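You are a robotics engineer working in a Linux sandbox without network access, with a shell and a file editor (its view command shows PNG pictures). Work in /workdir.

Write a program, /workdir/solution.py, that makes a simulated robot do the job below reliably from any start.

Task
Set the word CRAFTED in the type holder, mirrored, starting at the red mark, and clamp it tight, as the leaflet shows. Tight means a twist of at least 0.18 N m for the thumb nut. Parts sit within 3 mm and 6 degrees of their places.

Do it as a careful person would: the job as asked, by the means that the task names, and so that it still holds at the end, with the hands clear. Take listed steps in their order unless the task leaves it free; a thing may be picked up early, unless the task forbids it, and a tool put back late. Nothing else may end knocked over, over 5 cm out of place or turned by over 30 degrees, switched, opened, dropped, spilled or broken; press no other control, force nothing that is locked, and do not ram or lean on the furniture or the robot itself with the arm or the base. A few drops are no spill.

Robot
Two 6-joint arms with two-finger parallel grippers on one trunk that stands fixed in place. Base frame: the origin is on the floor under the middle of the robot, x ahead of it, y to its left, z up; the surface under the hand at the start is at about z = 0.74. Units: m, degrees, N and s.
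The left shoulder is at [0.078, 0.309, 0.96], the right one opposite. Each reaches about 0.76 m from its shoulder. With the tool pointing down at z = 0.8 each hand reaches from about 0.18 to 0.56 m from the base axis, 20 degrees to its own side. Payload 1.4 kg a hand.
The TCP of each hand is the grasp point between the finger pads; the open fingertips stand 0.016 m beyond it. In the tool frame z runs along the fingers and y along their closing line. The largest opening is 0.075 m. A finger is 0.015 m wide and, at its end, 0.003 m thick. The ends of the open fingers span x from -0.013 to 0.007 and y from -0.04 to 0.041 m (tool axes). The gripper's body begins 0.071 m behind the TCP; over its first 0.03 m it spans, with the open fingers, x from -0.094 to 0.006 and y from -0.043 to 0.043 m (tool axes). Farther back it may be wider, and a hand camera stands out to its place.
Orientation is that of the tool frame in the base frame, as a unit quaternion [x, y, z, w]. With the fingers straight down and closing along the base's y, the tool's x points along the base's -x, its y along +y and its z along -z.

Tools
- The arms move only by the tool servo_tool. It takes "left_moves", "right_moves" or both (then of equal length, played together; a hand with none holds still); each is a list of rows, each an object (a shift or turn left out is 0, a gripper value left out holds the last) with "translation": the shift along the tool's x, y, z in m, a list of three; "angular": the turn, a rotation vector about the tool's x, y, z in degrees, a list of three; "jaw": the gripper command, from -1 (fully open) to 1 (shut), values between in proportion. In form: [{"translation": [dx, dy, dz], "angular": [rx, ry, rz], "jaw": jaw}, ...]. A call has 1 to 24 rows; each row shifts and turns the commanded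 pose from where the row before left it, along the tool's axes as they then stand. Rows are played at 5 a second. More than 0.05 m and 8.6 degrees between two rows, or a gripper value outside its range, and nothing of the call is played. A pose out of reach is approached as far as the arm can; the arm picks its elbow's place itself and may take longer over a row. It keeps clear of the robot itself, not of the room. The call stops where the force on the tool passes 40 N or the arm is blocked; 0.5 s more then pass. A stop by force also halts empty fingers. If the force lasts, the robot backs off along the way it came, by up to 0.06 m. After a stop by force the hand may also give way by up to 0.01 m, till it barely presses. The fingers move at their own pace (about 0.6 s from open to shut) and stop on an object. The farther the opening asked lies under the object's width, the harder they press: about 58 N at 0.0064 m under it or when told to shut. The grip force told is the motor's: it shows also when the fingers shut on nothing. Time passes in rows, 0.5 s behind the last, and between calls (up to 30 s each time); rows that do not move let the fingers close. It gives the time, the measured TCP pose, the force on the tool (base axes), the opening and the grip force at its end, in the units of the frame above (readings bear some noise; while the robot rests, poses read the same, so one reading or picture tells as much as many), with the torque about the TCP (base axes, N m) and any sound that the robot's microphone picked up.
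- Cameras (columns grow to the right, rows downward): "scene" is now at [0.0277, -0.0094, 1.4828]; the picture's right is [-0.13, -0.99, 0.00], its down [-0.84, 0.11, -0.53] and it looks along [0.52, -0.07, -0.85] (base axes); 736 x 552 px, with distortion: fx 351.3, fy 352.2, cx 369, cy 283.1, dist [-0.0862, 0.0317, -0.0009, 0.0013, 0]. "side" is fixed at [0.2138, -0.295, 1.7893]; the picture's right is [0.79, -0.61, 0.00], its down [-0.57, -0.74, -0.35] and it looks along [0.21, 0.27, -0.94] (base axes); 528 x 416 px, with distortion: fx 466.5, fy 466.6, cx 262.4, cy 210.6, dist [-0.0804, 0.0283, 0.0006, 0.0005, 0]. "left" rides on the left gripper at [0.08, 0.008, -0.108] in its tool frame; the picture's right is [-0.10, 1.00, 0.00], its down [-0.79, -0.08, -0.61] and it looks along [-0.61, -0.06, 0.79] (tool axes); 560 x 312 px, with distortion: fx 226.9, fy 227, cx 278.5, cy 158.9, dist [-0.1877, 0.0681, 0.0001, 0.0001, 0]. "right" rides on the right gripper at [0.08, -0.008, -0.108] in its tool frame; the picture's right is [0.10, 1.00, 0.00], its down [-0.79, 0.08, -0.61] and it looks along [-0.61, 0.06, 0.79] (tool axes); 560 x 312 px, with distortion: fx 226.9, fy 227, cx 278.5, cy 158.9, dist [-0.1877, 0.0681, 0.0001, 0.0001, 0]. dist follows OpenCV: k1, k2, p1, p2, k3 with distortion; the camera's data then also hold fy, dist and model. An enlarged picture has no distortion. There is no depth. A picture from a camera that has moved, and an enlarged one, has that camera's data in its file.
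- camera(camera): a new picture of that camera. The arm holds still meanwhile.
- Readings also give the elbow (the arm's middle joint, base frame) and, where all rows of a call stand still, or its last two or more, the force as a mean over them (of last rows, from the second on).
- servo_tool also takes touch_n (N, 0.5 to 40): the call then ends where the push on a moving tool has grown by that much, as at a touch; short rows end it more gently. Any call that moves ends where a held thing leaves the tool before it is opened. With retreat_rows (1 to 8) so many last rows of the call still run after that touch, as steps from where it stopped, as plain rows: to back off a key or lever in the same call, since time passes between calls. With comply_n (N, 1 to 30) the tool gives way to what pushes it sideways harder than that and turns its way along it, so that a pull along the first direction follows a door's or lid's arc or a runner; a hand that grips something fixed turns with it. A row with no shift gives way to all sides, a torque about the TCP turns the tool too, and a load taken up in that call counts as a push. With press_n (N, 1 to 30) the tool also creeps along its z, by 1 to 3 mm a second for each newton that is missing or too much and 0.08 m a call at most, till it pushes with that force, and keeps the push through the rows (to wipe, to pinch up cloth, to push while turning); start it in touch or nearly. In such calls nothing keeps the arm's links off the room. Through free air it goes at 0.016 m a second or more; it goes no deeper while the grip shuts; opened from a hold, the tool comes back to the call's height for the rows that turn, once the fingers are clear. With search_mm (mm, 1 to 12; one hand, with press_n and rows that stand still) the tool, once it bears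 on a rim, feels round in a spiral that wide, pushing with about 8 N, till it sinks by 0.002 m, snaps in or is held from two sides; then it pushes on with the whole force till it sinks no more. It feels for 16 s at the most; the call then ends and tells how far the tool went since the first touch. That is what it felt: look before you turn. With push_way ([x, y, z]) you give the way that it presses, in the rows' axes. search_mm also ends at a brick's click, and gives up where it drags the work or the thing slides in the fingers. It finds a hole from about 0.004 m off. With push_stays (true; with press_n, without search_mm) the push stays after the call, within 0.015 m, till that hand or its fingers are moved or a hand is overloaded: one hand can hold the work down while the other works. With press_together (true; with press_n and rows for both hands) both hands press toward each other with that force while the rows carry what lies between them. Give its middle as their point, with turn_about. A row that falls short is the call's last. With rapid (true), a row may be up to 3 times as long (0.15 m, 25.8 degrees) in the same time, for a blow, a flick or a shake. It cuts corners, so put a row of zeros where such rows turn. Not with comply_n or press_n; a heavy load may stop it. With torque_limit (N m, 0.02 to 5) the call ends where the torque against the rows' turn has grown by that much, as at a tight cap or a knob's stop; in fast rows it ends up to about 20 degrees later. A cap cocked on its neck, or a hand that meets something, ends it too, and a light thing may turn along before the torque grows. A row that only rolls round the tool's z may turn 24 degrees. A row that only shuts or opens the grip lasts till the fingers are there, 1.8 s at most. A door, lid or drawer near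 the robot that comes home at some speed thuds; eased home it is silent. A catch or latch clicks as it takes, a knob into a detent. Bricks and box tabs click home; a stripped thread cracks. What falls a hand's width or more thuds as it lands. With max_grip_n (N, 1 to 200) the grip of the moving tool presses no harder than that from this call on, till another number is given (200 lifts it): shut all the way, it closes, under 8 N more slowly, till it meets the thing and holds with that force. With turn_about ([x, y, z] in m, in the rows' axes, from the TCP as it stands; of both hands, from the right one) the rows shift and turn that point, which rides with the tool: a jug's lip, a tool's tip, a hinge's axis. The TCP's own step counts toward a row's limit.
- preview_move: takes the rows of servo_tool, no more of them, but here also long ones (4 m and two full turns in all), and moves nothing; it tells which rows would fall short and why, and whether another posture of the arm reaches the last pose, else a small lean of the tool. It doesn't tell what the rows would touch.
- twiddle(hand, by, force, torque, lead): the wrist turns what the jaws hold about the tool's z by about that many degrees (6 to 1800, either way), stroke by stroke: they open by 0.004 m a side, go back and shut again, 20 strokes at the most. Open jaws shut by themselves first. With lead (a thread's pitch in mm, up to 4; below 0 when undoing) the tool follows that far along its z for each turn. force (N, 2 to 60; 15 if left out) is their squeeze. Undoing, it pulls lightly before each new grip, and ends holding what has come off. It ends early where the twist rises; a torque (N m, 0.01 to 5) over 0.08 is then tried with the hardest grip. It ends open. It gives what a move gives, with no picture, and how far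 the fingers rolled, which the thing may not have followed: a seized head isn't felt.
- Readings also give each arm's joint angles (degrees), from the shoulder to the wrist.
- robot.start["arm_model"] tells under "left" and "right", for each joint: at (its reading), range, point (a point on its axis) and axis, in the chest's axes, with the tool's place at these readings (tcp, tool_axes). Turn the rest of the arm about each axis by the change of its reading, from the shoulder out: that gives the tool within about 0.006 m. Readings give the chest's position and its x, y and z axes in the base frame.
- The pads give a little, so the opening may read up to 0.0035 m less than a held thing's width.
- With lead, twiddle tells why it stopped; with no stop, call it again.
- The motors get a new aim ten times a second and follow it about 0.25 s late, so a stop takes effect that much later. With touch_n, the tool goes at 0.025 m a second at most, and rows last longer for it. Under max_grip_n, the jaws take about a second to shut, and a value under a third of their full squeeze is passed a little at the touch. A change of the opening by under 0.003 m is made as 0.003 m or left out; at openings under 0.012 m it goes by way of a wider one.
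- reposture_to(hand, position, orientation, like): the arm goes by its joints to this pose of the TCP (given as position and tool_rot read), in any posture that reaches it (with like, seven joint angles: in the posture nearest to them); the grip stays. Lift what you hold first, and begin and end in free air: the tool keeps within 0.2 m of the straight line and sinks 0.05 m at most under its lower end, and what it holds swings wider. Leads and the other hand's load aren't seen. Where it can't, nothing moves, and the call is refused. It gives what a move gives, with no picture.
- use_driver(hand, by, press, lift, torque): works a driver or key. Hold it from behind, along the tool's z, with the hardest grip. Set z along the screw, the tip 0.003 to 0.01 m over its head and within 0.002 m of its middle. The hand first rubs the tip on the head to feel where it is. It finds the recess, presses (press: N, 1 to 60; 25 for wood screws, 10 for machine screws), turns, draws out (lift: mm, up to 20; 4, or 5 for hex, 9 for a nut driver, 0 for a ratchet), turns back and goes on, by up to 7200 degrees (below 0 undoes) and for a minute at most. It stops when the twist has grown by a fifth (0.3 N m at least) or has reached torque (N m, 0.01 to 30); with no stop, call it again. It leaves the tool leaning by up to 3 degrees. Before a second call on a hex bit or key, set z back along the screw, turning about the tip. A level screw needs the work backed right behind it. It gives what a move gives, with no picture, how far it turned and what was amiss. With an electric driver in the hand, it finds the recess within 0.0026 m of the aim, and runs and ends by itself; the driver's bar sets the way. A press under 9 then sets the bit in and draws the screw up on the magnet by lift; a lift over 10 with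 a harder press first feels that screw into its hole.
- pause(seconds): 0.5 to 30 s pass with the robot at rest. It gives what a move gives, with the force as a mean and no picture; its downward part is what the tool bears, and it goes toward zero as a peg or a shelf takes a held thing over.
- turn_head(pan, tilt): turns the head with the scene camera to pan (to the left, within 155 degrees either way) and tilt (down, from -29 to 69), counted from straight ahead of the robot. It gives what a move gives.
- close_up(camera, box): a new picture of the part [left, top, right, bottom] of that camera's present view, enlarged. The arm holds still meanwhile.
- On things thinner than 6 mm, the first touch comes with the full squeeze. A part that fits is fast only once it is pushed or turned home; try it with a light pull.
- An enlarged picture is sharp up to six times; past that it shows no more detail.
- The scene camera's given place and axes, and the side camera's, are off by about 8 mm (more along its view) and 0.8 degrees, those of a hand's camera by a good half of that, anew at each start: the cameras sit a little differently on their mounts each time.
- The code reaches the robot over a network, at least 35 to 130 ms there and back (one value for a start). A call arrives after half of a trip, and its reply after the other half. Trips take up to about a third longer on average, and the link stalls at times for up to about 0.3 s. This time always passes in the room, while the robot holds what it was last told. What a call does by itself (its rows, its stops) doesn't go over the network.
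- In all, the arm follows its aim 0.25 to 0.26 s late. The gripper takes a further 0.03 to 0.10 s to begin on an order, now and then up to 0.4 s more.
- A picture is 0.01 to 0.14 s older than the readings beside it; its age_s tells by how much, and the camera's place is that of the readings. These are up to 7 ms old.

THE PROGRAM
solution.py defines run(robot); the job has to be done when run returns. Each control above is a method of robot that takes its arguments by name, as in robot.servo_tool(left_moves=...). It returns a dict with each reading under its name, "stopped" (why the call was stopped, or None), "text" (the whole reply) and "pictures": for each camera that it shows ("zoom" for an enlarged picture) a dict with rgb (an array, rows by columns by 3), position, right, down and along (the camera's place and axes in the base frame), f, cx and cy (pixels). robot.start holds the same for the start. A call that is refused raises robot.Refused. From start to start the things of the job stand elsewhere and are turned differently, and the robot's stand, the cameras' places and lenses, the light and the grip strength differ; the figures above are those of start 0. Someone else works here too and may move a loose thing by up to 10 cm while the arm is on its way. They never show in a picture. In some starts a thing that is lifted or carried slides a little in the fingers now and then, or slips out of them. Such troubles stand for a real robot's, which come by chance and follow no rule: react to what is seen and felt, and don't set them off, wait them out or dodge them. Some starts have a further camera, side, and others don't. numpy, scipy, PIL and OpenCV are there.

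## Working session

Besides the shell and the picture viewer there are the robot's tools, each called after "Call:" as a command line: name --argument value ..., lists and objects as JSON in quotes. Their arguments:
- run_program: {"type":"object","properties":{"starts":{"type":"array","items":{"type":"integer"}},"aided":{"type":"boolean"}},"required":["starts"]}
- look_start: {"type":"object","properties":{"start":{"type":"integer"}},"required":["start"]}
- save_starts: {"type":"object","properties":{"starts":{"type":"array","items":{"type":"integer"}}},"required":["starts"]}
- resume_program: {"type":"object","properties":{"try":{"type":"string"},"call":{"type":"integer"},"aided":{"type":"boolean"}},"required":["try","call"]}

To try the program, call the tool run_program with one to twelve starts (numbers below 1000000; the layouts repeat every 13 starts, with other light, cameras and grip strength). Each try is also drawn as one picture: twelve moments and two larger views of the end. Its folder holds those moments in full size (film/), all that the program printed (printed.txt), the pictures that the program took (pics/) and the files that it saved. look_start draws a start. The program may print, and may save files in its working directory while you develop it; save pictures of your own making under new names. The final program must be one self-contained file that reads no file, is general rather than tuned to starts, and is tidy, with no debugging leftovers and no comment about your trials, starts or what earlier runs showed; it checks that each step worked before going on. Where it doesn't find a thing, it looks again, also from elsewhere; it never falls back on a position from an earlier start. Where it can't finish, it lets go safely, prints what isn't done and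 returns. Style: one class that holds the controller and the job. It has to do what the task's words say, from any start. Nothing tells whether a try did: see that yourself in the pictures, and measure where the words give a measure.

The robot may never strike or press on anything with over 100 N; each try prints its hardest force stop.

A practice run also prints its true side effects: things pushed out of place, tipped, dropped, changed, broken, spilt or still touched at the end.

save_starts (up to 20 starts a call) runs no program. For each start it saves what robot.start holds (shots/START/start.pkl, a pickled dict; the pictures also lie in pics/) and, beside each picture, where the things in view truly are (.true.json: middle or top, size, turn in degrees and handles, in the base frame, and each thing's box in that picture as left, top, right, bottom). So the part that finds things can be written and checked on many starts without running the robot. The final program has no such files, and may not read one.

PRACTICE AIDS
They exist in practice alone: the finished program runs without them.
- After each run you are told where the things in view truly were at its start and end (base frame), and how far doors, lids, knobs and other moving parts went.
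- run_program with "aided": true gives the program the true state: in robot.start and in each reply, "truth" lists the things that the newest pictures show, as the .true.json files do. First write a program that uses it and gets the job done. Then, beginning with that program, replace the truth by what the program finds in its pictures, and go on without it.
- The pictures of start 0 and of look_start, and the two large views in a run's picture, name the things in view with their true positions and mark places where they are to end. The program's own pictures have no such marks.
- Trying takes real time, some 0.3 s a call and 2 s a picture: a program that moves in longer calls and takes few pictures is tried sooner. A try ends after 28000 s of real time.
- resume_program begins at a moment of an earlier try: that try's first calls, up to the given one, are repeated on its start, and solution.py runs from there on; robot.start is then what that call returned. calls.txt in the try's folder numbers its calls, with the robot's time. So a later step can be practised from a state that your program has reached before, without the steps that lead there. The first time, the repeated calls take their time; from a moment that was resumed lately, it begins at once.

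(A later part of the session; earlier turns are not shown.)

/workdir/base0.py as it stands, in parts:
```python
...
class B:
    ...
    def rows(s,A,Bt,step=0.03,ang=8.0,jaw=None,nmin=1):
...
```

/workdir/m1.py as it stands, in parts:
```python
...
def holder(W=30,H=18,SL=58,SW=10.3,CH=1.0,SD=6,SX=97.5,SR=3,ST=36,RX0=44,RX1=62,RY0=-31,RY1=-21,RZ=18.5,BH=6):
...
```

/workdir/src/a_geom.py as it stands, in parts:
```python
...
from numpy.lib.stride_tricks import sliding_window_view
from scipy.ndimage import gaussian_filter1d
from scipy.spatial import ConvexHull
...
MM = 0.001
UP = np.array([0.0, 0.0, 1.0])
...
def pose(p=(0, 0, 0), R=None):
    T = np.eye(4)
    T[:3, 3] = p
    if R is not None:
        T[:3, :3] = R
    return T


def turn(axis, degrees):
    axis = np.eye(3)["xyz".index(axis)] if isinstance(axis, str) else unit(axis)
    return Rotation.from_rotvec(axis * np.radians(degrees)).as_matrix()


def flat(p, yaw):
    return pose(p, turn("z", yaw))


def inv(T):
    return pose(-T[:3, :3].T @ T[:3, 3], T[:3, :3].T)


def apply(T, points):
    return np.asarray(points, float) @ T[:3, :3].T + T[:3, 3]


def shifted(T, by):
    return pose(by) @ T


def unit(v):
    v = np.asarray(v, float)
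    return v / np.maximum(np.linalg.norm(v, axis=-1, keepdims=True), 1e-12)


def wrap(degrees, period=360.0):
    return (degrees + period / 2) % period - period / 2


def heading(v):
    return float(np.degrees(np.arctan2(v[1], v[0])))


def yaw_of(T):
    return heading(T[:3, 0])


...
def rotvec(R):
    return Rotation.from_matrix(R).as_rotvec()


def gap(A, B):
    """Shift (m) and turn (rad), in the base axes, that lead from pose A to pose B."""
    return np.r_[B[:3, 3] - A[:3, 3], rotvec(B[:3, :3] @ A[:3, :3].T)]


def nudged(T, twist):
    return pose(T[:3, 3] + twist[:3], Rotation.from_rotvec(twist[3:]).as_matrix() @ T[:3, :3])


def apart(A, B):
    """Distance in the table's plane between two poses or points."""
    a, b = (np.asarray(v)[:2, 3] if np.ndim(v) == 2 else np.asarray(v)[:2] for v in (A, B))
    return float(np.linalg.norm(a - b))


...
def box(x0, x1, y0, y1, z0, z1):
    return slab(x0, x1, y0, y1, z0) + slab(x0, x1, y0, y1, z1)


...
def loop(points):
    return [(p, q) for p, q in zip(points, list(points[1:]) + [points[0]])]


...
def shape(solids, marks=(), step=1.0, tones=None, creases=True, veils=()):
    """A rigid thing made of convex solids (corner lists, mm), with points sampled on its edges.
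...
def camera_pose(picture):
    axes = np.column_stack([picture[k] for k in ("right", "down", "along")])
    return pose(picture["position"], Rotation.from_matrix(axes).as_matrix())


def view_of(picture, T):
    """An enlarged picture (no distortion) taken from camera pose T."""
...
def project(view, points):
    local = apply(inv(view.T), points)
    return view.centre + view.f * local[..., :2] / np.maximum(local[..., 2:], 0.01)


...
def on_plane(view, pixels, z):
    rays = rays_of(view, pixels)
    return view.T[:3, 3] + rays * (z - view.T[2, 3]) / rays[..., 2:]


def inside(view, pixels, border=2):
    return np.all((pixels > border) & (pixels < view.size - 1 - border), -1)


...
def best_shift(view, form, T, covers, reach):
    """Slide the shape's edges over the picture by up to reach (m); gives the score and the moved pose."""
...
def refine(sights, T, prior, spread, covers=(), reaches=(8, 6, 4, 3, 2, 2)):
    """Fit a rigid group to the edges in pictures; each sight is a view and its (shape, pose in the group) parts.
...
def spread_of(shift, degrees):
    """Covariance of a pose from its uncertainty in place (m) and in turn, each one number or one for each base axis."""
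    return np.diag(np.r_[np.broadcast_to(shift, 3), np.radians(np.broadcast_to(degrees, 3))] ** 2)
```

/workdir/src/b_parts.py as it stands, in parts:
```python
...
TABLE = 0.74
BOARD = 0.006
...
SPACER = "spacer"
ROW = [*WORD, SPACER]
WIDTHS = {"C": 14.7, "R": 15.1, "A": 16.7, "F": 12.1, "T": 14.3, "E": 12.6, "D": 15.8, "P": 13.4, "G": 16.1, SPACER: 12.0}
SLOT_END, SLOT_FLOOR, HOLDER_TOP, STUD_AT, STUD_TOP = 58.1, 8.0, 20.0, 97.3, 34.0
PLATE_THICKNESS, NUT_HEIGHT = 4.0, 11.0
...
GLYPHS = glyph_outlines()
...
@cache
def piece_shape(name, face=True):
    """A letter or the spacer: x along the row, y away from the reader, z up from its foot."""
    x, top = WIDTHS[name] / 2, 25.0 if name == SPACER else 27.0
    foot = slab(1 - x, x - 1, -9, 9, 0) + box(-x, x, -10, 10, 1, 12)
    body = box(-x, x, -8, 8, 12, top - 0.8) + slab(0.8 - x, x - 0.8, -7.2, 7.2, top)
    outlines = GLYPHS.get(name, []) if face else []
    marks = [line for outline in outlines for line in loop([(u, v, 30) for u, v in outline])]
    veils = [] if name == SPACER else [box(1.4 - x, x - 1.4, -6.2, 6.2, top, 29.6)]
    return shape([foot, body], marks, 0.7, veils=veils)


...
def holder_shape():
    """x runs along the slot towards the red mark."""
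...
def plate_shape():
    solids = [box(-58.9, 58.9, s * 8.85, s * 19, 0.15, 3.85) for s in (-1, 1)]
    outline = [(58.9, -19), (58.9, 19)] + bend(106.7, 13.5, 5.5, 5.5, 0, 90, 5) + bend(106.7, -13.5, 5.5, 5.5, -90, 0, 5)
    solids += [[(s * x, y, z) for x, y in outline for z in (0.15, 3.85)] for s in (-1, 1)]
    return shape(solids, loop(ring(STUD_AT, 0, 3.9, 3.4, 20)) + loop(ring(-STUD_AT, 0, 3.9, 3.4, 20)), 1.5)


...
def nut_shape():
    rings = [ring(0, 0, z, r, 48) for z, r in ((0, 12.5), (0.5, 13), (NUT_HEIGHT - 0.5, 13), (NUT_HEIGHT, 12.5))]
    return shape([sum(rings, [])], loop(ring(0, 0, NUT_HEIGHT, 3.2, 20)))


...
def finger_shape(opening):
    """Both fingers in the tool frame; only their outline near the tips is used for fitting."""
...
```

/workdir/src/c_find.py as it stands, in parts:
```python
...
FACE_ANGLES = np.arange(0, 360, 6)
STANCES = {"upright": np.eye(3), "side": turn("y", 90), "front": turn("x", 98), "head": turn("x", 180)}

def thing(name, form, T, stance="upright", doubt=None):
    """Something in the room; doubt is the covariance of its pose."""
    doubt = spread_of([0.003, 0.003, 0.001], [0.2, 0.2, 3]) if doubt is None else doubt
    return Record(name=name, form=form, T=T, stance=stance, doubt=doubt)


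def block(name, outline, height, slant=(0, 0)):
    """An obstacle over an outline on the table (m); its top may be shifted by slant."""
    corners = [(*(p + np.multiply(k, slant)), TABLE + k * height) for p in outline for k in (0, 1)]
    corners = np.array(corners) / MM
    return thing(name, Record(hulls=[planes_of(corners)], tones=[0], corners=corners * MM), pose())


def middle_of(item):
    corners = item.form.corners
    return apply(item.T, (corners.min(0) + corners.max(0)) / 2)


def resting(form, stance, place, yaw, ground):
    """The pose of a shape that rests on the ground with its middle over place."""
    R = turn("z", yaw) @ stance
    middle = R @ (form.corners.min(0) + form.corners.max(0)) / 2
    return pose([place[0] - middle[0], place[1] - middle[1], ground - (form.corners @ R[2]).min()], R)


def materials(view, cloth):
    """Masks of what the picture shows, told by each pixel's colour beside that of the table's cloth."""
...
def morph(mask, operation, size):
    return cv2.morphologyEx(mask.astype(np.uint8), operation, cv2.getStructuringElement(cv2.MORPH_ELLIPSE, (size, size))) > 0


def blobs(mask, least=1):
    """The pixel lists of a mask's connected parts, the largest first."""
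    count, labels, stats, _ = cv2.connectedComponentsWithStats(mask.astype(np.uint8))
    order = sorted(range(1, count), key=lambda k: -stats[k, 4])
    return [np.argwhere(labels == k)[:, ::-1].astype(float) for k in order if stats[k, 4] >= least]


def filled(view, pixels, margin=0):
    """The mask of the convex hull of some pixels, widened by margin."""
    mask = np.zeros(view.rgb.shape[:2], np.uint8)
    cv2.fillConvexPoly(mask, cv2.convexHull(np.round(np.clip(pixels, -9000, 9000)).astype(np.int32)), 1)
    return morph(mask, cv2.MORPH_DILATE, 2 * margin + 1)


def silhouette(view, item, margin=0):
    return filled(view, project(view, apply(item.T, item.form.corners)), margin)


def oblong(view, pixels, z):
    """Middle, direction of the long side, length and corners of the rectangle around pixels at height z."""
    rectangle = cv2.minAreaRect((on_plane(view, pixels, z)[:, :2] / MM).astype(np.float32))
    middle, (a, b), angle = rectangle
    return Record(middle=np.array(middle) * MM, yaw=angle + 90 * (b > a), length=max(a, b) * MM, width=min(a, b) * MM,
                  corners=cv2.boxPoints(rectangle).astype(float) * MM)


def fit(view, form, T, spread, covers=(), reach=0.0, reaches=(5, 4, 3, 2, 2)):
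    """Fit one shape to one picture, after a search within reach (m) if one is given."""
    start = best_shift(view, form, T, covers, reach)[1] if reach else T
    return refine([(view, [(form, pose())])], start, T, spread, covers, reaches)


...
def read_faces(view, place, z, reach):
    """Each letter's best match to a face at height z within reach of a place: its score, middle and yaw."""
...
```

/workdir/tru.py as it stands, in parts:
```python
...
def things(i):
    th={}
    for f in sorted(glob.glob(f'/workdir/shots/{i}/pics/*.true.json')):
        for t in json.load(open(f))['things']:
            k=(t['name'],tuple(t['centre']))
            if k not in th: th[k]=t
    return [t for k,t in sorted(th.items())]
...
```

```bash
cd /workdir; cat > src/d_arm.py <<'EOF'


# ---------------------------------------------------------------- the arms
# Joints, in degrees: swing, shoulder, elbow, wrist pitch, wrist side, roll.

ARM_BASES = {"left": (0.06, 0.3, 0), "right": (0.06, -0.3, 0)}
SHOULDER_OUT, UPPER_ARM, FOREARM, WRIST, HAND, HAND_OFFSET = 0.02, 0.264, 0.2523, 0.074, 0.1663, 0.044
ELBOW_CROOK = np.radians(13.76)
DOWN = np.diag([-1.0, 1.0, -1.0])

# Friction and play make a joint's end place depend on the way it came, so exact moves always end in these directions.
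APPROACH = np.array([-1, 1, 1, -1, 1, 1])
BACK_OFF = np.array([1.3, 0, 1.5, 0, 1.8, 1.6])
LAG_ON, LAG_BACK = np.array([0.42, 1.5, 0.65, 1.25, 1.2, 0.82]), np.array([0.43, 1.9, 1.25, 1.35, 1.2, 0.9])
PLAY = np.array([0.185, 0, 0, 0, 0.175, 0.12])

# An arm's error: six joint offsets, a shift of its base, and a twist of the tool that holds only near the present posture.
LOCAL_DOUBT = spread_of(0.0025, 0.7)
ARM_DOUBT = block_diag(np.diag([2.0, 2, 2, 2.5, 2.5, 2]) ** 2, np.eye(3) * 0.01 ** 2, LOCAL_DOUBT)


def fk(base, q):
    swing, shoulder, elbow, wrist, side, roll = np.radians(q)
    out, left = np.array([np.cos(swing), np.sin(swing), 0]), np.array([-np.sin(swing), np.cos(swing), 0])
    fore, pitch = shoulder + elbow - ELBOW_CROOK, shoulder + elbow + wrist - np.pi / 2
    ahead, under = np.cos(pitch) * out - np.sin(pitch) * UP, -np.sin(pitch) * out - np.cos(pitch) * UP
    centre = (base + (SHOULDER_OUT + UPPER_ARM * np.sin(shoulder) + FOREARM * np.sin(fore)) * out
              + (UPPER_ARM * np.cos(shoulder) + FOREARM * np.cos(fore)) * UP + WRIST * ahead)
    z, y0 = np.cos(side) * ahead + np.sin(side) * left, np.cos(side) * left - np.sin(side) * ahead
    x, y = np.cos(roll) * under + np.sin(roll) * y0, np.cos(roll) * y0 - np.sin(roll) * under
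    return pose(centre + HAND * z + HAND_OFFSET * x, np.column_stack([x, y, z]))


def ik(base, T):
    """Joints for a pose or an array of poses; out of reach, the elbow comes out straight."""
    x, z = T[..., :3, 0], T[..., :3, 2]
    centre = T[..., :3, 3] - HAND * z - HAND_OFFSET * x - base
    swing = np.arctan2(centre[..., 1], centre[..., 0])
    out = np.stack([np.cos(swing), np.sin(swing), 0 * swing], -1)
    side = np.arcsin(np.clip((z * np.cross(UP, out)).sum(-1), -1, 1))
    pitch = np.arctan2(-z[..., 2], (z * out).sum(-1))
    r = np.hypot(centre[..., 0], centre[..., 1]) - SHOULDER_OUT - WRIST * np.cos(pitch)
    h = centre[..., 2] + WRIST * np.sin(pitch)
    fold = np.arccos(np.clip((r * r + h * h - UPPER_ARM ** 2 - FOREARM ** 2) / (2 * UPPER_ARM * FOREARM), -1, 1))
    shoulder = np.arctan2(r, h) - np.arctan2(FOREARM * np.sin(fold), UPPER_ARM + FOREARM * np.cos(fold))
    elbow = fold + ELBOW_CROOK
    under = -np.sin(pitch)[..., None] * out - np.cos(pitch)[..., None] * UP
    roll = np.arctan2((np.cross(under, x) * z).sum(-1), (under * x).sum(-1))
    return np.degrees(np.stack([swing, shoulder, elbow, pitch - shoulder - elbow + np.pi / 2, side, roll], -1))


def jacobian(base, q):
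    """The tool's twist for a degree of each joint."""
    T = fk(base, q)
    return np.column_stack([gap(T, fk(base, q + 0.01 * joint)) / 0.01 for joint in np.eye(6)])


def lifted(base, q, rise):
    """Joints that put the TCP straight above where q has it, by the shoulder and the wrist alone."""
    q = np.array(q, float)
    goal = fk(base, q)[:3, 3] + rise * UP
    for _ in range(3):
        at = fk(base, q)[:3, 3]
        moves = np.column_stack([fk(base, q + np.eye(6)[k])[:3, 3] - at for k in (1, 3)])
        q[[1, 3]] += np.linalg.lstsq(moves, goal - at, rcond=None)[0]
    q[3] = np.clip(q[3], -84, 84)
    return q


def strain(q):
    """A cost that grows as joints near their limits, and is infinite where they leave no room to work."""
    q = np.asarray(q)
    room = np.stack([q[..., 2] - 31, 150 - q[..., 2], 79 - np.abs(q[..., 3]), 78 - np.abs(q[..., 4]),
                     112 - np.abs(q[..., 5]), q[..., 1] + 25, 75 - np.abs(q[..., 0])], -1)
    cost = np.maximum(1 - room / [20, 10, 10, 15, 15, 10, 10], 0) ** 2 @ [2, 1, 1, 1, 1, 1, 1]
    return np.where(room.min(-1) < 0, np.inf, cost)


def between(a, b, count):
    return [a + (b - a) * (i + 1) / count for i in range(count)]


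def rows_between(A, B, extra):
    """Rows of servo_tool that lead from pose A to pose B."""
    spin, shift = rotvec(A[:3, :3].T @ B[:3, :3]), B[:3, 3] - A[:3, 3]
    n = int(max(np.linalg.norm(shift) / 0.048, np.degrees(np.linalg.norm(spin)) / 8.4)) + 1
    frames = [A[:3, :3] @ Rotation.from_rotvec(spin * i / n).as_matrix() for i in range(n)]
    return [{"translation": (R.T @ shift / n).tolist(), "angular": np.degrees(spin / n).tolist(), **extra} for R in frames]


def jaw_for(opening):
    return float(np.clip(1 - opening / 0.038, -1, 1))


def hand_turn(yaw, tilt):
    """The tool's axes with its closing line level: pointing down, tipped by tilt towards the heading yaw."""
    return turn("z", yaw) @ turn("y", -tilt) @ DOWN


def finger_face(step):
    """Points (x, z in mm) that fill the side view of a finger up to the gripper's body."""
    outline = np.array([(6.5, -71), (6.5, 8), (4.8, 15), (0, 16.5), (-9.8, 11.65), (-28.6, -13.7), (-94, -71)], np.float32)
    rim = [p + (q - p) * k for p, q in loop(outline) for k in np.arange(0, 1, step / np.linalg.norm(q - p))]
    grid = [(x, z) for x in np.arange(-30, 7, step) for z in np.arange(-14, 16, step)]
    return np.array(rim + [p for p in grid if cv2.pointPolygonTest(outline, p, False) > 0], float)


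PAD = finger_face(1.0) * MM


@lru_cache(64)
def hand_points(opening_mm):
    """Points on the fingers, and on the gripper's body and the camera, in the tool frame."""
    face = finger_face(5.0)
    thickness = np.interp(face[:, 1], [-54, -30, -13.7, 16.5], [24.5, 14.5, 7.5, 3.1])
    fingers = [np.column_stack([face[:, 0], s * (opening_mm / 2 + k * thickness), face[:, 1]]) for s in (-1, 1) for k in (0, 1)]
    body = [(x, y, z) for x, z in ((-94, -71), (-94, -101), (6, -71)) for y in range(-44, 45, 11)]
    camera = [(x, y, z) for x, z in ((69, -116), (80, -108), (91, -99), (100, -110), (108, -122)) for y in range(-24, 25, 12)]
    return np.concatenate(fingers) * MM, np.array(body + camera) * MM


def clearance(points, obstacles):
    """The least distance from each set of points (last axis but one) to the obstacles, up to 0.03 m."""
    low, high = points.min(-2), points.max(-2)
    least = np.full(points.shape[:-2], 0.03)
    for item in obstacles:
        corners = apply(item.T, item.form.corners)
        near = np.all((low < corners.max(0) + 0.03) & (high > corners.min(0) - 0.03), -1)
        local = apply(inv(item.T), points[near])
        close = np.all((local > item.form.corners.min(0) - 0.03) & (local < item.form.corners.max(0) + 0.03), -1)
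        distance = np.full(close.shape, 0.03)
        distance[close] = np.min([(local[close] @ planes[:, :3].T + planes[:, 3]).max(-1) for planes in item.form.hulls], 0)
        least[near] = np.minimum(least[near], distance.min(-1))
    return least


def grip_pose(place, yaw, tilt, low, high, front=None, back=None):
    """The tool's pose with the fingertips down to height low on a thing that reaches up to high.

    What the pads cover is centred over place; or, along the heading, it ends at front or begins at back from there.
    """
    R = hand_turn(0, tilt)
    ahead, up = PAD @ R[0, [0, 2]], PAD @ R[2, [0, 2]]
    covered = ahead[up - up.min() < high - low]
    shift = front - covered.max() if front is not None else back - covered.min() if back is not None else -covered.mean()
    return flat([place[0], place[1], low - up.min()], yaw) @ pose([shift, 0, 0], R)
EOF
sed -i 's/^from scipy.ndimage import gaussian_filter1d/from scipy.linalg import block_diag\nfrom scipy.ndimage import gaussian_filter1d/' src/a_geom.py
python3 - <<'EOF'
s=open('/workdir/src/c_find.py').read()
s=s.replace('''STANCES = {"upright": np.eye(3), "side": turn("y", 90), "front": turn("x", 98), "head": turn("x", 180)}''','''STANCES = {"upright": np.eye(3), "side": turn("y", 90), "front": turn("y", 98) @ turn("z", 90), "head": turn("y", 180)}''')
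s=s.replace("spread_of([0.003, 0.003, 0.001], [0.2, 0.2, 3])","spread_of([0.0015, 0.0015, 0.0007], [0.2, 0.2, 2.5])")
open('/workdir/src/c_find.py','w').write(s)
EOF
cat > src/e_job.py <<'EOF'


# ---------------------------------------------------------------- the job

TRAVEL_HEIGHT = TABLE + 0.052
OVERVIEW = (0.5, 0.0, TABLE)
STAND = block("robot's stand", np.array([(-0.2, -0.42), (-0.2, 0.42), (0.2, 0.42), (0.2, -0.42)]), 0.135)
YAWS, TILTS = np.arange(0, 360, 15), np.arange(-40, 56, 5)


def setback(reason):
    """A step went wrong in a way that a new look at the table may mend."""
    raise InterruptedError(reason)


class Typesetter:
    """Sets the word in the holder and clamps it: look at the table, do the next thing that is missing, look again."""

    def __init__(self, robot):
        self.robot = robot
        self.reply = robot.start
        self.lenses = robot.start["pictures"]
        self.arms = [self.new_arm(name) for name in ARM_BASES]
        self.head = None
        self.overview = None
        self.holder = self.plate = None
        self.fixtures, self.loose, self.row, self.nuts = [], [], [], {}

    # ------------------------------------------------------------ readings and motion

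    def new_arm(self, name):
        base = np.add(ARM_BASES[name], [0, 0, self.reply["chest position"][2]])
        T = self.reading(name)
        q = ik(base, T)
        return Record(name=name, base=base, outward=np.sign(base[1]), read=q, link=q, goal=q, aim=T, way=np.zeros(6), lag=LAG_ON.copy(),
                      error=np.zeros(15), doubt=ARM_DOUBT.copy(), looked_from=q, eye=inv(T) @ camera_pose(self.lenses[name]),
                      opening=0.075, held=None, hold=None, parked=False)

    def reading(self, name):
        return pose(self.reply[name + "_position"], Rotation.from_quat(self.reply[name + "_tool_rot"]).as_matrix())

    def call(self, control, **arguments):
        reply = getattr(self.robot, control)(**arguments)
        if "left_position" in reply:
            self.reply = reply
            for arm in self.arms:
                arm.read = ik(arm.base, self.reading(arm.name))
                arm.link = np.clip(arm.link, arm.read - PLAY, arm.read + PLAY)
                arm.opening = reply[arm.name + "_gripper_width"]
        return reply

    def true_pose(self, arm, q):
        """Where the fingers are when the links stand at q, by what the hand's camera has shown so far."""
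        return nudged(shifted(fk(arm.base, q + arm.error[:6]), arm.error[6:9]), arm.error[9:])

    def tool(self, arm):
        return self.true_pose(arm, arm.link)

    def joints_for(self, arm, T):
        """The joint readings at which the fingers come to T, at the end of an exact move."""
        return ik(arm.base, shifted(nudged(T, -arm.error[9:]), -arm.error[6:9])) - arm.error[:6] + APPROACH * PLAY

    def follow(self, arm, path, jaw=None, **options):
        """Lead the joints along a path, each aimed ahead by its lag. Gives the reason if the arm stopped early."""
        rows, arm.parked = [], False
        for q in path:
            arm.way = np.where(np.abs(q - arm.goal) > 0.03, np.sign(q - arm.goal), arm.way)
            target = fk(arm.base, q + arm.way * np.where(arm.way == APPROACH, arm.lag, LAG_BACK))
            rows += rows_between(arm.aim, target, {} if jaw is None else {"jaw": jaw})
            arm.goal, arm.aim = q, target
        for first in range(-(-len(rows) % 24), len(rows), 24):
            stopped = self.call("servo_tool", **{arm.name + "_moves": rows[max(first, 0):first + 24]}, **options)["stopped"]
            if stopped:
                self.rest_here(arm)
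                return stopped
        return None

    def rest_here(self, arm):
        """After a stop, the robot's command is the measured pose."""
        arm.goal, arm.aim, arm.way = arm.read, self.reading(arm.name), np.zeros(6)

    def move(self, arm, path, **options):
        stopped = self.follow(arm, path, **options)
        if stopped:
            setback(f"the {arm.name} arm {stopped}")

    def set_jaw(self, arm, opening, **options):
        self.call("servo_tool", **{arm.name + "_moves": [{"jaw": jaw_for(opening)}] * 3}, **options)

    def upwards(self, arm, rise, step=0.012):
        count = int(abs(rise) / step) + 1
        return [lifted(arm.base, arm.goal, rise * (i + 1) / count) for i in range(count)]

    def hand_cloud(self, arm):
        """Points of the hand and of what it holds, in the tool frame."""
        points = list(hand_points(round(arm.opening / MM)))
        if arm.held:
            points.append(apply(arm.hold, arm.held.form.corners))
        return np.concatenate(points)

    def travel(self, arm, q, jaw=None):
        """Go to joints q, or to straight above them, just high enough to pass over everything."""
        cloud = self.hand_cloud(arm)

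        def lowest(joints):
            return apply(self.true_pose(arm, joints), cloud)[:, 2].min()

        def route(corners):
            line = [p for a, b in zip(corners, corners[1:]) for p in between(a, b, int(np.max(np.abs(b - a) / [4, 5, 6, 7, 7, 7.5])) + 1)]
            heights = np.linspace(*np.maximum([lowest(arm.goal), lowest(q)], TRAVEL_HEIGHT), len(line) + 1)[1:]
            return [lifted(arm.base, p, height - lowest(p)) for p, height in zip(line, heights)]

        def room(path):
            return clearance(np.array([apply(self.true_pose(arm, p), cloud) for p in path]), self.fixtures + [STAND]).min()

        def drawn_in(joints):
            return joints + 0.5 * (np.r_[joints[0], 15, 95, 55, joints[4:]] - joints)

        path = route([arm.goal, q])
        if room(path) < 0.015:
            path = max(path, route([arm.goal, drawn_in(arm.goal), drawn_in(q), q]), key=room)
        rise = TRAVEL_HEIGHT - lowest(arm.goal)
        self.move(arm, (self.upwards(arm, rise) if rise > 0.002 else []) + path, jaw=jaw)

    def settle(self, arm, q, tolerance=None, tries=4):
        """Come down on joints q from just above; with a tolerance (m), again and again until the readings agree."""
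        for _ in range(tries):
            height = fk(arm.base, arm.goal)[2, 3] - fk(arm.base, q)[2, 3]
            path = self.upwards(arm, 0.036 - height) if height < 0.03 else []
            top, middle = lifted(arm.base, q, max(height, 0.036)) - APPROACH * BACK_OFF, lifted(arm.base, q, 0.021)
            self.move(arm, path + [top - APPROACH * 0.2, top] + between(top, middle, 5) + between(middle, q, 5))
            arm.lag = np.clip(arm.lag + 0.6 * APPROACH * (q - arm.read), LAG_ON - 1.2, LAG_ON + 1.2)
            miss = gap(fk(arm.base, q), fk(arm.base, arm.read))
            if tolerance is None or np.linalg.norm(miss[:3] * [1, 1, 0.5]) < tolerance:
                return

    def park(self, arm):
        if not arm.parked:
            self.travel(arm, np.array([40 * arm.outward, -5, 105, 73, 0, 0]))
            arm.parked = True

    # ------------------------------------------------------------ pictures

    def zoom(self, camera, eye, point, times):
        """A view of a camera at pose eye, enlarged around a point."""
        lens = self.lenses[camera]
        local = apply(inv(eye), point)
        xy = local[:2] / max(local[2], 0.02)
        xy /= max(1.0, np.linalg.norm(xy) / 1.3)
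        r2 = xy @ xy
        pixel = np.array([lens["cx"], lens["cy"]]) + lens["f"] * xy * (1 + lens["dist"][0] * r2 + lens["dist"][1] * r2 * r2)
        size = np.array(lens["rgb"].shape[1::-1])
        half = size / times / 2
        pixel = np.clip(pixel, half, size - half)
        return view_of(self.call("close_up", camera=camera, box=np.r_[pixel - half, pixel + half].tolist())["pictures"]["zoom"], eye)

    def hand_view(self, arm, point, times):
        view = self.zoom(arm.name, self.tool(arm) @ arm.eye, point, times)
        view.T = self.tool(arm) @ arm.eye
        return view

    def obstacles(self, without=None):
        items = [self.holder, self.plate, *self.row, *self.nuts.values(), *self.loose, *self.fixtures]
        return [item for item in items if item and item is not without and all(item is not arm.held for arm in self.arms)]

    def covers(self, arm, item):
        """What may hide parts of a thing from the hand's camera."""
        tool = self.tool(arm)
        parts = [(other.form, other.T) for other in self.obstacles(item) if other not in self.fixtures and apart(other.T, item.T) < 0.2]
        if arm.held and arm.held is not item:
            parts.append((arm.held.form, tool @ arm.hold))
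        return parts + [(finger_shape(round(arm.opening / MM, 1)), tool)]

    def calibrate_eye(self, arm):
        """Find where the hand's camera really sits, from its view of the fingertips."""
        self.travel(arm, ik(arm.base, pose([0.36, 0.2 * arm.outward, TABLE + 0.13], hand_turn(0, -5))))
        sights = []
        for opening in (0.016, 0.04, 0.075):
            self.set_jaw(arm, opening + 0.001)
            view = self.zoom(arm.name, arm.eye, [0, 0, 0.003], 3.2)
            sights.append((view, [(finger_shape(round(arm.opening / MM, 1)), pose())]))
        view, ((form, _),) = sights[-1]
        starts = [best_shift(view, form, pose(arm.eye[:3, 2] * depth * MM), (), 0.014)[1] for depth in range(-15, 16, 5)]
        fits = [refine(sights, T, pose(), spread_of(0.01, 0.2), reaches=(10, 8, 6, 6, 4, 4, 3, 2, 2)) for T in starts]
        best = max(fits, key=lambda result: result.support)
        if best.support < 0.4:
            setback(f"the {arm.name} camera doesn't show the fingertips clearly")
        arm.eye = inv(best.T) @ arm.eye

    def error_map(self, arm, item):
        """How a thing's seen pose shifts with each part of the arm's error."""
        lever = np.eye(6)
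        lever[:3, 3:] = np.cross(item.T[:3, 3] - self.tool(arm)[:3, 3], np.eye(3))
        return lever @ np.hstack([jacobian(arm.base, arm.link + arm.error[:6]), np.eye(6)[:, :3], np.eye(6)])

    def look(self, arm, item, reach, times, point=None, view=None):
        """Find a thing with the hand's camera, and share what differs between the thing's pose and the arm's error."""
        keep = np.exp(-np.linalg.norm(arm.read - arm.looked_from) / 40)
        fade = np.diag([1] * 9 + [keep] * 6)
        arm.error, arm.looked_from = fade @ arm.error, arm.read
        fresh = block_diag(np.eye(6) * 0.1 ** 2, np.eye(3) * 1e-7, (1 - keep ** 2) * LOCAL_DOUBT + spread_of(0.0008, 0.15))
        arm.doubt = fade @ arm.doubt @ fade + fresh
        view = view or self.hand_view(arm, middle_of(item) if point is None else point, times)
        view.T = self.tool(arm) @ arm.eye
        H = self.error_map(arm, item)
        spread = item.doubt + H @ arm.doubt @ H.T
        found = locate(view, item.form, item.T, 4 * spread, self.covers(arm, item), reach)
        if found.support < 0.42 or found.count < 40:
            return None
        seen = inv(view.T) @ found.T
        along = np.r_[unit(item.T[:3, 3] - view.T[:3, 3]), 0, 0, 0]
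        noise = found.spread + spread_of(0.0001, 0.1) + np.outer(along, along) * 0.0005 ** 2
        miss = gap(item.T, found.T)
        own = item.doubt
        if miss @ np.linalg.solve(spread + noise, miss) > 40:
            own = own + spread_of([0.02, 0.02, 0.004], [3, 3, 20])
        weight = np.linalg.inv(own + H @ arm.doubt @ H.T + noise)
        for _ in range(3):
            miss = gap(item.T, self.tool(arm) @ arm.eye @ seen)
            arm.error = arm.error - arm.doubt @ H.T @ weight @ miss
            item.T = nudged(item.T, own @ weight @ miss)
        arm.doubt = arm.doubt - arm.doubt @ H.T @ weight @ H @ arm.doubt
        return view

    def look_at_held(self, arm, times=4.0, view=None):
        """Measure how the held thing sits in the fingers."""
        tool, item = self.tool(arm), arm.held
        view = view or self.hand_view(arm, apply(tool @ arm.hold, item.form.corners.mean(0)), times)
        view.T = tool @ arm.eye
        axes = block_diag(tool[:3, :3], tool[:3, :3])
        spread = axes @ spread_of([0.003, 0.0007, 0.003], [1.5, 6, 1.5]) @ axes.T
        fingers = [(finger_shape(round(arm.opening / MM, 1)), tool)]
        found = locate(view, item.form, tool @ arm.hold, spread, fingers, 0.006, axis=tool[:3, 1])
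        if found.support < 0.35:
            return None
        arm.hold = inv(tool) @ found.T
        return view

    def calibrate_arm(self, arm):
        """Learn the arm's joint offsets from the holder, seen from two postures."""
        towards = self.holder.T[:3, 3] - arm.base
        distance = min(np.linalg.norm(towards[:2]) - 0.06, 0.47)
        place = arm.base * [1, 1, 0] + turn("z", heading(towards)) @ [distance, 0, TABLE + 0.13]
        seen = 0
        for swivel, tilt in ((0, 18), (-35, 25), (30, 12), (0, 30)):
            self.travel(arm, self.joints_for(arm, pose(place, hand_turn(heading(towards) + swivel * arm.outward, tilt))))
            seen += bool(self.look(arm, self.holder, 0.02 if seen else 0.05, 1.4))
            if seen == 2:
                return
        if not seen:
            setback(f"the {arm.name} camera doesn't find the holder")
EOF
cat >> src/c_find.py <<'EOF'


def locate(view, form, T, spread, covers, reach, axis=UP):
    """The best fit of a shape near pose T; where the first try is poor, it is tried turned about an axis, nearer and farther."""
    size = np.ptp(form.corners, axis=0).max()
    swing, depth = min(np.degrees(0.006 / size), 10), unit(T[:3, 3] - view.T[:3, 3]) * reach / 3
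    best = None
    for angle, nearer in ((0, 0), (1, 0), (-1, 0), (0, 1), (0, -1), (2, 0), (-2, 0), (1, 1), (-1, 1), (1, -1), (-1, -1)):
        start = nudged(T, np.r_[depth * nearer, np.radians(swing * angle) * np.asarray(axis)])
        start = best_shift(view, form, start, covers, reach)[1]
        found = refine([(view, [(form, pose())])], start, T, spread, covers, (9, 8, 6, 5, 4, 3, 2, 2))
        if best is None or found.support > best.support:
            best = found
        if best.support > 0.66:
            break
    return best
EOF
cat > src/f_survey.py <<'EOF'

    # ------------------------------------------------------------ the survey of the table

    def head_view(self, point, times):
        return self.zoom("scene", self.head, point, times)

    def aim_head(self):
        self.call("turn_head", pan=0, tilt=56)
        self.head = camera_pose(self.call("camera", camera="scene")["pictures"]["scene"])

    def survey(self):
        """Park the arms and bring the list of things up to date; what looks unchanged is not examined again."""
        for arm in self.arms:
            self.park(arm)
        view = self.head_view(OVERVIEW, 1.3)
        sight = sight_of(view, lambda point: self.head_view(point, 6))
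        changed = differences(self.overview, view)
        self.overview = view
        self.find_holder(sight, changed)
        self.find_fixtures(sight)
        self.loose = [item for item in self.loose if item.spot is not None and not (changed & item.spot).any()]
        self.find_plate(sight, changed)
        self.find_loose(sight)

    def find_fixtures(self, sight):
        """The leaflet, the duster and the boards."""
        view, seen = sight.view, sight.materials
        self.fixtures, self.boards = [], []
        solid = morph(morph((seen.grey | seen.red) & sight.table & (seen.light > -0.15), cv2.MORPH_CLOSE, 15), cv2.MORPH_OPEN, 17)
        for pixels in blobs(solid, 3000):
            points = on_plane(view, pixels, TABLE)[:, :2]
            right, left = (points[np.argmin(points @ [1, s])] for s in (1, -1))
            along = unit(left - right)
            back = np.array([along[1], -along[0]])
            right, left = (right + along * extreme + back * ((points - right) @ back).min()
                           for extreme in (-0.008, (left - right) @ along + 0.008))
            self.fixtures.append(block("leaflet", [right, left, left + 0.2 * back, right + 0.2 * back], 0.25, 0.1 * back))
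            sight.free &= ~filled(view, project(view, self.fixtures[-1].form.corners[:4]), 1)
        for pixels in blobs(morph(morph(seen.brass & sight.free, cv2.MORPH_CLOSE, 3), cv2.MORPH_OPEN, 9), 1500):
            cloth = filled(view, pixels, 4) & ~seen.green
            outline = cv2.convexHull(on_plane(view, np.argwhere(cloth)[:, ::-1], TABLE)[:, :2].astype(np.float32))[:, 0]
            self.fixtures.append(block("duster", outline.astype(float), 0.034))
            sight.free &= ~morph(cloth, cv2.MORPH_DILATE, 5)
        for pixels in blobs(morph(morph(seen.wood & sight.free, cv2.MORPH_OPEN, 3), cv2.MORPH_CLOSE, 5), 2000):
            self.boards.append(block("board", oblong(view, pixels, TABLE + BOARD / 2).corners, BOARD))
        self.fixtures += self.boards

    def ground(self, place):
        """The height of the table or the board at a place."""
        return TABLE + BOARD * bool(clearance(np.array([[[place[0], place[1], TABLE + 0.003]]]), self.boards)[0] < 0)

    def dark_bars(self, sight):
        """Rectangles around the long dark things."""
        seen = sight.materials
        dark = morph((seen.red | ~seen.green & ~seen.wood & ~seen.brass & (seen.light < -0.12)) & sight.table, cv2.MORPH_OPEN, 3)
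        bars = [oblong(sight.view, pixels, TABLE + 0.016) for pixels in blobs(dark, 500)]
        return [bar for bar in bars if 0.19 < bar.length < 0.3]

    def find_holder(self, sight, changed):
        form = holder_shape()
        if self.holder is None or (changed & silhouette(sight.view, self.holder, 8)).any():
            marks = [on_plane(sight.view, pixels.mean(0), TABLE + 0.015)[:2] for pixels in blobs(sight.materials.red & sight.table, 30)]
            guesses = [flat([*bar.middle, TABLE], bar.yaw + half) for bar in self.dark_bars(sight) for half in (0, 180)]
            guesses = [T for T in guesses if any(apart(apply(T, [0.053, -0.028, 0]), mark) < 0.025 for mark in marks)]
            if self.holder and any(apart(apply(self.holder.T, [0.053, -0.028, 0]), mark) < 0.012 for mark in marks):
                guesses.insert(0, self.holder.T)
            for T in guesses:
                view = self.head_view(apply(T, [0, 0, 0.015]), 5.5)
                height = 0.0003 if self.holder else 0.015
                found = locate(view, form, T, spread_of([0.015, 0.015, height], [0.3, 0.3, 3]), (), 0.02)
                if found.support > 0.35:
                    break
            else:
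                self.overview = None
                setback("the holder is not to be seen")
            level = flat([*found.T[:2, 3], TABLE], yaw_of(found.T))
            if self.holder is None:
                self.head = sight.view.T = view.T = level @ inv(found.T) @ view.T
            self.holder = thing("holder", form, level, doubt=spread_of([0.0015, 0.0015, 0.0005], [0.15, 0.15, 0.8]))
            sight.close_views.append(view)
            self.read_holder(view, found.T if self.holder_known else level)
            self.holder_known = True
        for item in (self.holder, *self.row, *self.nuts.values()):
            sight.free &= ~silhouette(sight.view, item, 2) | (item is self.holder) & sight.materials.brass

    def read_holder(self, view, holder):
        """What already sits in and on the holder."""
        self.row, self.nuts = [], {}
        plate = holder @ pose([0, 0, HOLDER_TOP * MM])
        edge = SLOT_END
        for name in ROW:
            form, width = piece_shape(name), WIDTHS[name]
            T = holder @ pose(np.array([edge - width / 2, 0, SLOT_FLOOR]) * MM)
            if name in GLYPHS:
                matches = read_faces(view, apply(T, [-0.005, 0, 0]), T[2, 3] + 0.03, 0.007)
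                match = max(matches.values(), key=lambda m: m.score + 0.05 * (m.name == name))
                if match.name != name or match.score < 0.55 or abs(wrap(match.yaw - yaw_of(holder))) > 15:
                    break
                T = flat([*match.place, T[2, 3]], yaw_of(holder))
            covers = [(self.holder.form, holder), (plate_shape(), plate)] + [(item.form, item.T) for item in self.row[-1:]]
            found = fit(view, form, T, spread_of([0.003, 0.003, 0.0001], [0.3, 0.3, 3]), covers, 0.004 * (name == SPACER))
            x, y, _ = apply(inv(holder), found.T[:3, 3]) / MM
            if found.support < 0.35 or abs(y) > 1.3:
                break
            self.row.append(thing(name, form, self.holder.T @ pose(np.array([x, 0, SLOT_FLOOR]) * MM)))
            edge = x - width / 2

    def find_plate(self, sight, changed):
        if self.plate is None or (changed & silhouette(sight.view, self.plate, 4)).any():
            self.plate = None
            for bar in self.dark_bars(sight):
                if apart(bar.middle, self.holder.T) > 0.04 and not self.plate:
                    T = flat([*bar.middle, self.ground(bar.middle) + 0.008], wrap(bar.yaw + 90, 180) - 90)
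                    view = self.head_view(T[:3, 3], 5.5)
                    sight.close_views.append(view)
                    found = locate(view, plate_shape(), T, spread_of([0.01, 0.01, 0.002], [0.5, 0.5, 3]), (), 0.015)
                    if found.support > 0.45:
                        self.plate = thing("plate", plate_shape(), found.T, doubt=spread_of(0.002, [0.7, 0.7, 1]))
        if self.plate:
            sight.free &= ~silhouette(sight.view, self.plate, 2)

    def find_loose(self, sight):
        """Name the small brass and grey things that aren't known yet."""
        view, seen = sight.view, sight.materials
        for item in self.loose:
            sight.free &= ~item.spot
        for mask, least, examine in ((seen.brass, 1.1e-4, self.examine_brass), (seen.grey, 0.5e-4, self.examine_grey)):
            for _ in range(25):
                left = blobs(morph(mask & sight.free, cv2.MORPH_OPEN, 2))
                if not left:
                    break
                centre = on_plane(view, left[0].mean(0), TABLE + 0.018)
                if len(left[0]) * (np.linalg.norm(centre - view.T[:3, 3]) / view.f) ** 2 < least:
                    break
                item = examine(close_view(sight, centre), centre, on_plane(view, left[0], TABLE + 0.018))
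                spot = silhouette(view, item, 2) if item else None
                if not item or spot[tuple(left[0].astype(int).T[::-1])].mean() < 0.15:
                    outline = oblong(view, left[0], TABLE + 0.015).corners
                    item, spot = block("unknown", outline + 0.002 * unit(outline - outline.mean(0) + 1e-4), 0.03), filled(view, left[0], 1)
                item.spot = spot
                self.loose.append(item)
                sight.free &= ~spot

    def examine_brass(self, view, centre, points):
        """The letter that stands near centre, or else how a brass piece lies there."""
        reach = min(np.abs(points - centre).max(), 0.03)
        matches = read_faces(view, centre, TABLE + 0.033, reach)
        match = max(matches.values(), key=lambda m: m.score)
        if match.score > 0.52:
            form, ground = piece_shape(match.name), self.ground(match.place)
            top = on_plane(view, project(view, [*match.place, TABLE + 0.033]), ground + 0.03)
            found = fit(view, form, flat([*top[:2], ground], match.yaw), spread_of([0.002, 0.002, 0.0002], [0.3, 0.3, 5]))
            if match.score + found.support > 1.22:
                return thing(match.name, form, found.T)
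        return self.best_guess(view, centre, [("brass", blank_shape(), stance, 360) for stance in ("side", "front", "head")], 0.4)

    def examine_grey(self, view, centre, points):
        nut = self.best_guess(view, centre, [("nut", nut_shape(), "upright", 1)], 0.55)
        spacer = piece_shape(SPACER)
        return nut or self.best_guess(view, centre, [(SPACER, spacer, "upright", 180), (SPACER, spacer, "side", 360), (SPACER, spacer, "front", 360)], 0.35)

    def best_guess(self, view, centre, kinds, least):
        """Try each kind (name, shape, stance, period of its yaw) at all yaws; the best fit, if its support is enough."""
        ground, guesses = self.ground(centre), []
        for name, form, stance, period in kinds:
            height = np.ptp(form.corners @ STANCES[stance][2])
            place = on_plane(view, project(view, centre), ground + 0.7 * height)
            for yaw in range(0, period, 15):
                score, T = best_shift(view, form, resting(form, STANCES[stance], place, yaw, ground), (), 0.008)
                middle = middle_of(thing(name, form, T))
                place_now = on_plane(view, project(view, middle), ground + height / 2)
                guesses.append((score, thing(name, form, resting(form, STANCES[stance], place_now, yaw, ground), stance)))
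        best, support = None, least
        for _, item in sorted(guesses, key=lambda guess: -guess[0])[:8]:
            found = fit(view, item.form, item.T, spread_of([0.003, 0.003, 0.0002], [0.5, 0.5, 8]))
            if found.support > support:
                best, support, item.T = item, found.support, found.T
                item.support = support
        return best
EOF
cat >> src/c_find.py <<'EOF'


def cloth_colour(view):
    """The colour of the table's cloth: the median of the greenest pixels."""
    rgb = cv2.GaussianBlur(view.rgb, (0, 0), 2)[::3, ::3].reshape(-1, 3)
    green = np.log((rgb[:, 1] + 4) ** 2 / (rgb[:, 0] + 4) ** 1.5 / (rgb[:, 2] + 4) ** 0.5)
    tint = np.log(rgb[:, 2] + 4) - np.log(rgb[:, 1] + 4)
    chosen = green > np.quantile(green, 0.85) - 0.04
    return np.median(rgb[chosen & (np.abs(tint - np.median(tint[chosen])) < 0.1)], 0)


def sight_of(view, closer):
    """A wide view sorted into materials, with the part of the table that is yet to be explained; closer takes a close view of a point."""
    seen = materials(view, cloth_colour(view))
    table = morph(filled(view, blobs(morph(seen.green, cv2.MORPH_OPEN, 5))[0]), cv2.MORPH_ERODE, 9)
    return Record(view=view, materials=seen, table=table, free=table.copy(), closer=closer, close_views=[])


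def close_view(sight, point):
    """A close view that shows the point well inside; a new one is only taken if none does."""
    for view in sight.close_views:
        if inside(view, project(view, point), 0.035 * view.f / np.linalg.norm(point - view.T[:3, 3])):
            return view
    sight.close_views.append(sight.closer(point))
    return sight.close_views[-1]


def differences(before, view):
    """Where a view differs from an earlier one of the same camera pose."""
    if before is None:
        return np.ones(view.rgb.shape[:2], bool)
    change = cv2.GaussianBlur(np.log(view.rgb + 12) - np.log(before.rgb + 12), (0, 0), 1.0)
    return np.abs(change - np.median(change, (0, 1))).max(2) > 0.11
EOF
python3 - <<'EOF'
s=open('/workdir/src/b_parts.py').read()
s=s.replace('''"G": 16.1, SPACER: 12.0}''','''"G": 16.1,
          SPACER: 12.0, "brass": 14.5}''').replace('def piece_shape(name, face=True):','def piece_shape(name):').replace("GLYPHS.get(name, []) if face else []","GLYPHS.get(name, [])")
open('/workdir/src/b_parts.py','w').write(s)
s=open('/workdir/src/f_survey.py').read()
s=s.replace("blank_shape()",'piece_shape("brass")')
open('/workdir/src/f_survey.py','w').write(s)
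s=open('/workdir/src/e_job.py').read()
s=s.replace("        self.holder = self.plate = None\n","        self.holder = self.plate = None\n        self.holder_known = False\n")
open('/workdir/src/e_job.py','w').write(s)
EOF
cat > t_survey.py <<'EOF'
from dev import *
class Fake:
    def __init__(s,st):
        s.start=pickle.load(open(f'shots/{st}/start.pkl','rb')); s.log=pickle.load(open(f'runs/007_start{st}/log.pkl','rb')); s.n=0
        s.start['pictures']['scene']=s.log[0]['pic']
    def turn_head(s,**k): return {}
    def camera(s,camera): return {'pictures':{'scene':s.log[0]['pic']}}
    def close_up(s,camera,box):
        s.n+=1
        if box[2]-box[0]>300: return {'pictures':{'zoom':s.log[1]['pic']}}
        p=s.log[0]['pic'];K=np.array([[p['f'],0,p['cx']],[0,p['fy'],p['cy']],[0,0,1]])
        c=cv2.undistortPoints(np.array([[[(box[0]+box[2])/2,(box[1]+box[3])/2]]]),K,p['dist'])[0,0]; f=p['f']*736/(box[2]-box[0])*0.97
        cx,cy=368-f*c[0],276-f*c[1]; im=np.zeros((552,736,3),np.uint8)
        for l in s.log[1:]:
            q=l['pic'];k=f/q['f'];M=np.array([[k,0,cx-k*q['cx']],[0,k,cy-k*q['cy']]])
            w=cv2.warpAffine(q['rgb'],M,(736,552),flags=cv2.INTER_CUBIC);m=cv2.erode(cv2.warpAffine(np.ones((552,736),np.uint8),M,(736,552)),np.ones((7,7)))>0
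            im[m]=w[m]
        return {'pictures':{'zoom':dict(rgb=im,f=f,cx=cx,cy=cy)}}
if __name__=='__main__':
  from tru import things
  ims=[]
  for st in map(int,sys.argv[1:]):
    r=Fake(st);J=Typesetter(r);J.park=lambda a:None;J.aim_head();t0=time.time();J.survey()
    tr=things(st)+[t for l in r.log for t in l['truth']]
    h=[t for t in tr if t['name']=='type holder'][0];off=np.array(h['centre'][:2])-J.holder.T[:2,3]
    out=[]
    for it in [J.holder,J.plate]+J.loose:
        m=middle_of(it);m[:2]+=off;t=min([t for t in tr if 'board' not in t['name']],key=lambda t:apart(m,t['centre']))
        d=(m-t['centre'])*1e3;nm=t['name'].split()[-1]
        ok=nm.lower()==it.name.lower()
        out.append(f"{it.name}{'' if ok else '!'+nm}({d[0]:.0f},{d[1]:.0f},{d[2]:.0f}"+(f",y{wrap(yaw_of(it.T)-t['yaw'],180 if it.name=='spacer' else 360):.0f}" if it.name not in('nut','brass','unknown') else '')+(f",{it.stance},t{t['tilt']},{heading(it.T[:3,2]):.0f}/{t['yaw']}" if it.stance!='upright' else '')+(f",s{it.support:.2f}" if hasattr(it,'support') else '')+")")
    print(st,r.n,round(time.time()-t0,1),(off*1e3).round(),[f.name[0] for f in J.fixtures],' '.join(out))
    v=J.overview;im=v.rgb[:,:,::-1].astype(np.uint8).copy()
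    for it in J.obstacles(): cv2.polylines(im,[cv2.convexHull(project(v,apply(it.T,it.form.corners)).astype(np.int32))],True,(255,0,255))
    ims.append(im[130:400])
  grid(ims[:8],2,'pics/m.png')
EOF
python3 t_survey.py 0 3 5 6 7 8 9 10 11 12
```

```text
0 7 2.7 [  9. -10.] ['l', 'd', 'b', 'b'] holder(-1,0,-1,y-0) plate(-1,-0,-1,y0) G(-2,1,-0,y1) C(-2,1,-0,y-0) D(-2,1,-0,y-0) T(-2,1,-0,y1) P(-2,1,-0,y0) E(-1,1,-0,y-0) F(-2,1,-0,y-0) A(-1,0,-0,y-1) R(-2,1,-0,y-1) unknown!a(-242,-94,0) nut(-2,0,0,s0.67) nut(-2,0,1,s0.70) spacer(-2,1,1,y1,s0.75)Traceback (most recent call last):
  File "/workdir/t_survey.py", line 28, in <module>
    m=middle_of(it);m[:2]+=off;t=min([t for t in tr if 'board' not in t['name']],key=lambda t:apart(m,t['centre']))
  File "/workdir/all.py", line 423, in middle_of
    corners = item.form.corners
              ^^^^^^^^^
AttributeError: 'NoneType' object has no attribute 'form'
```

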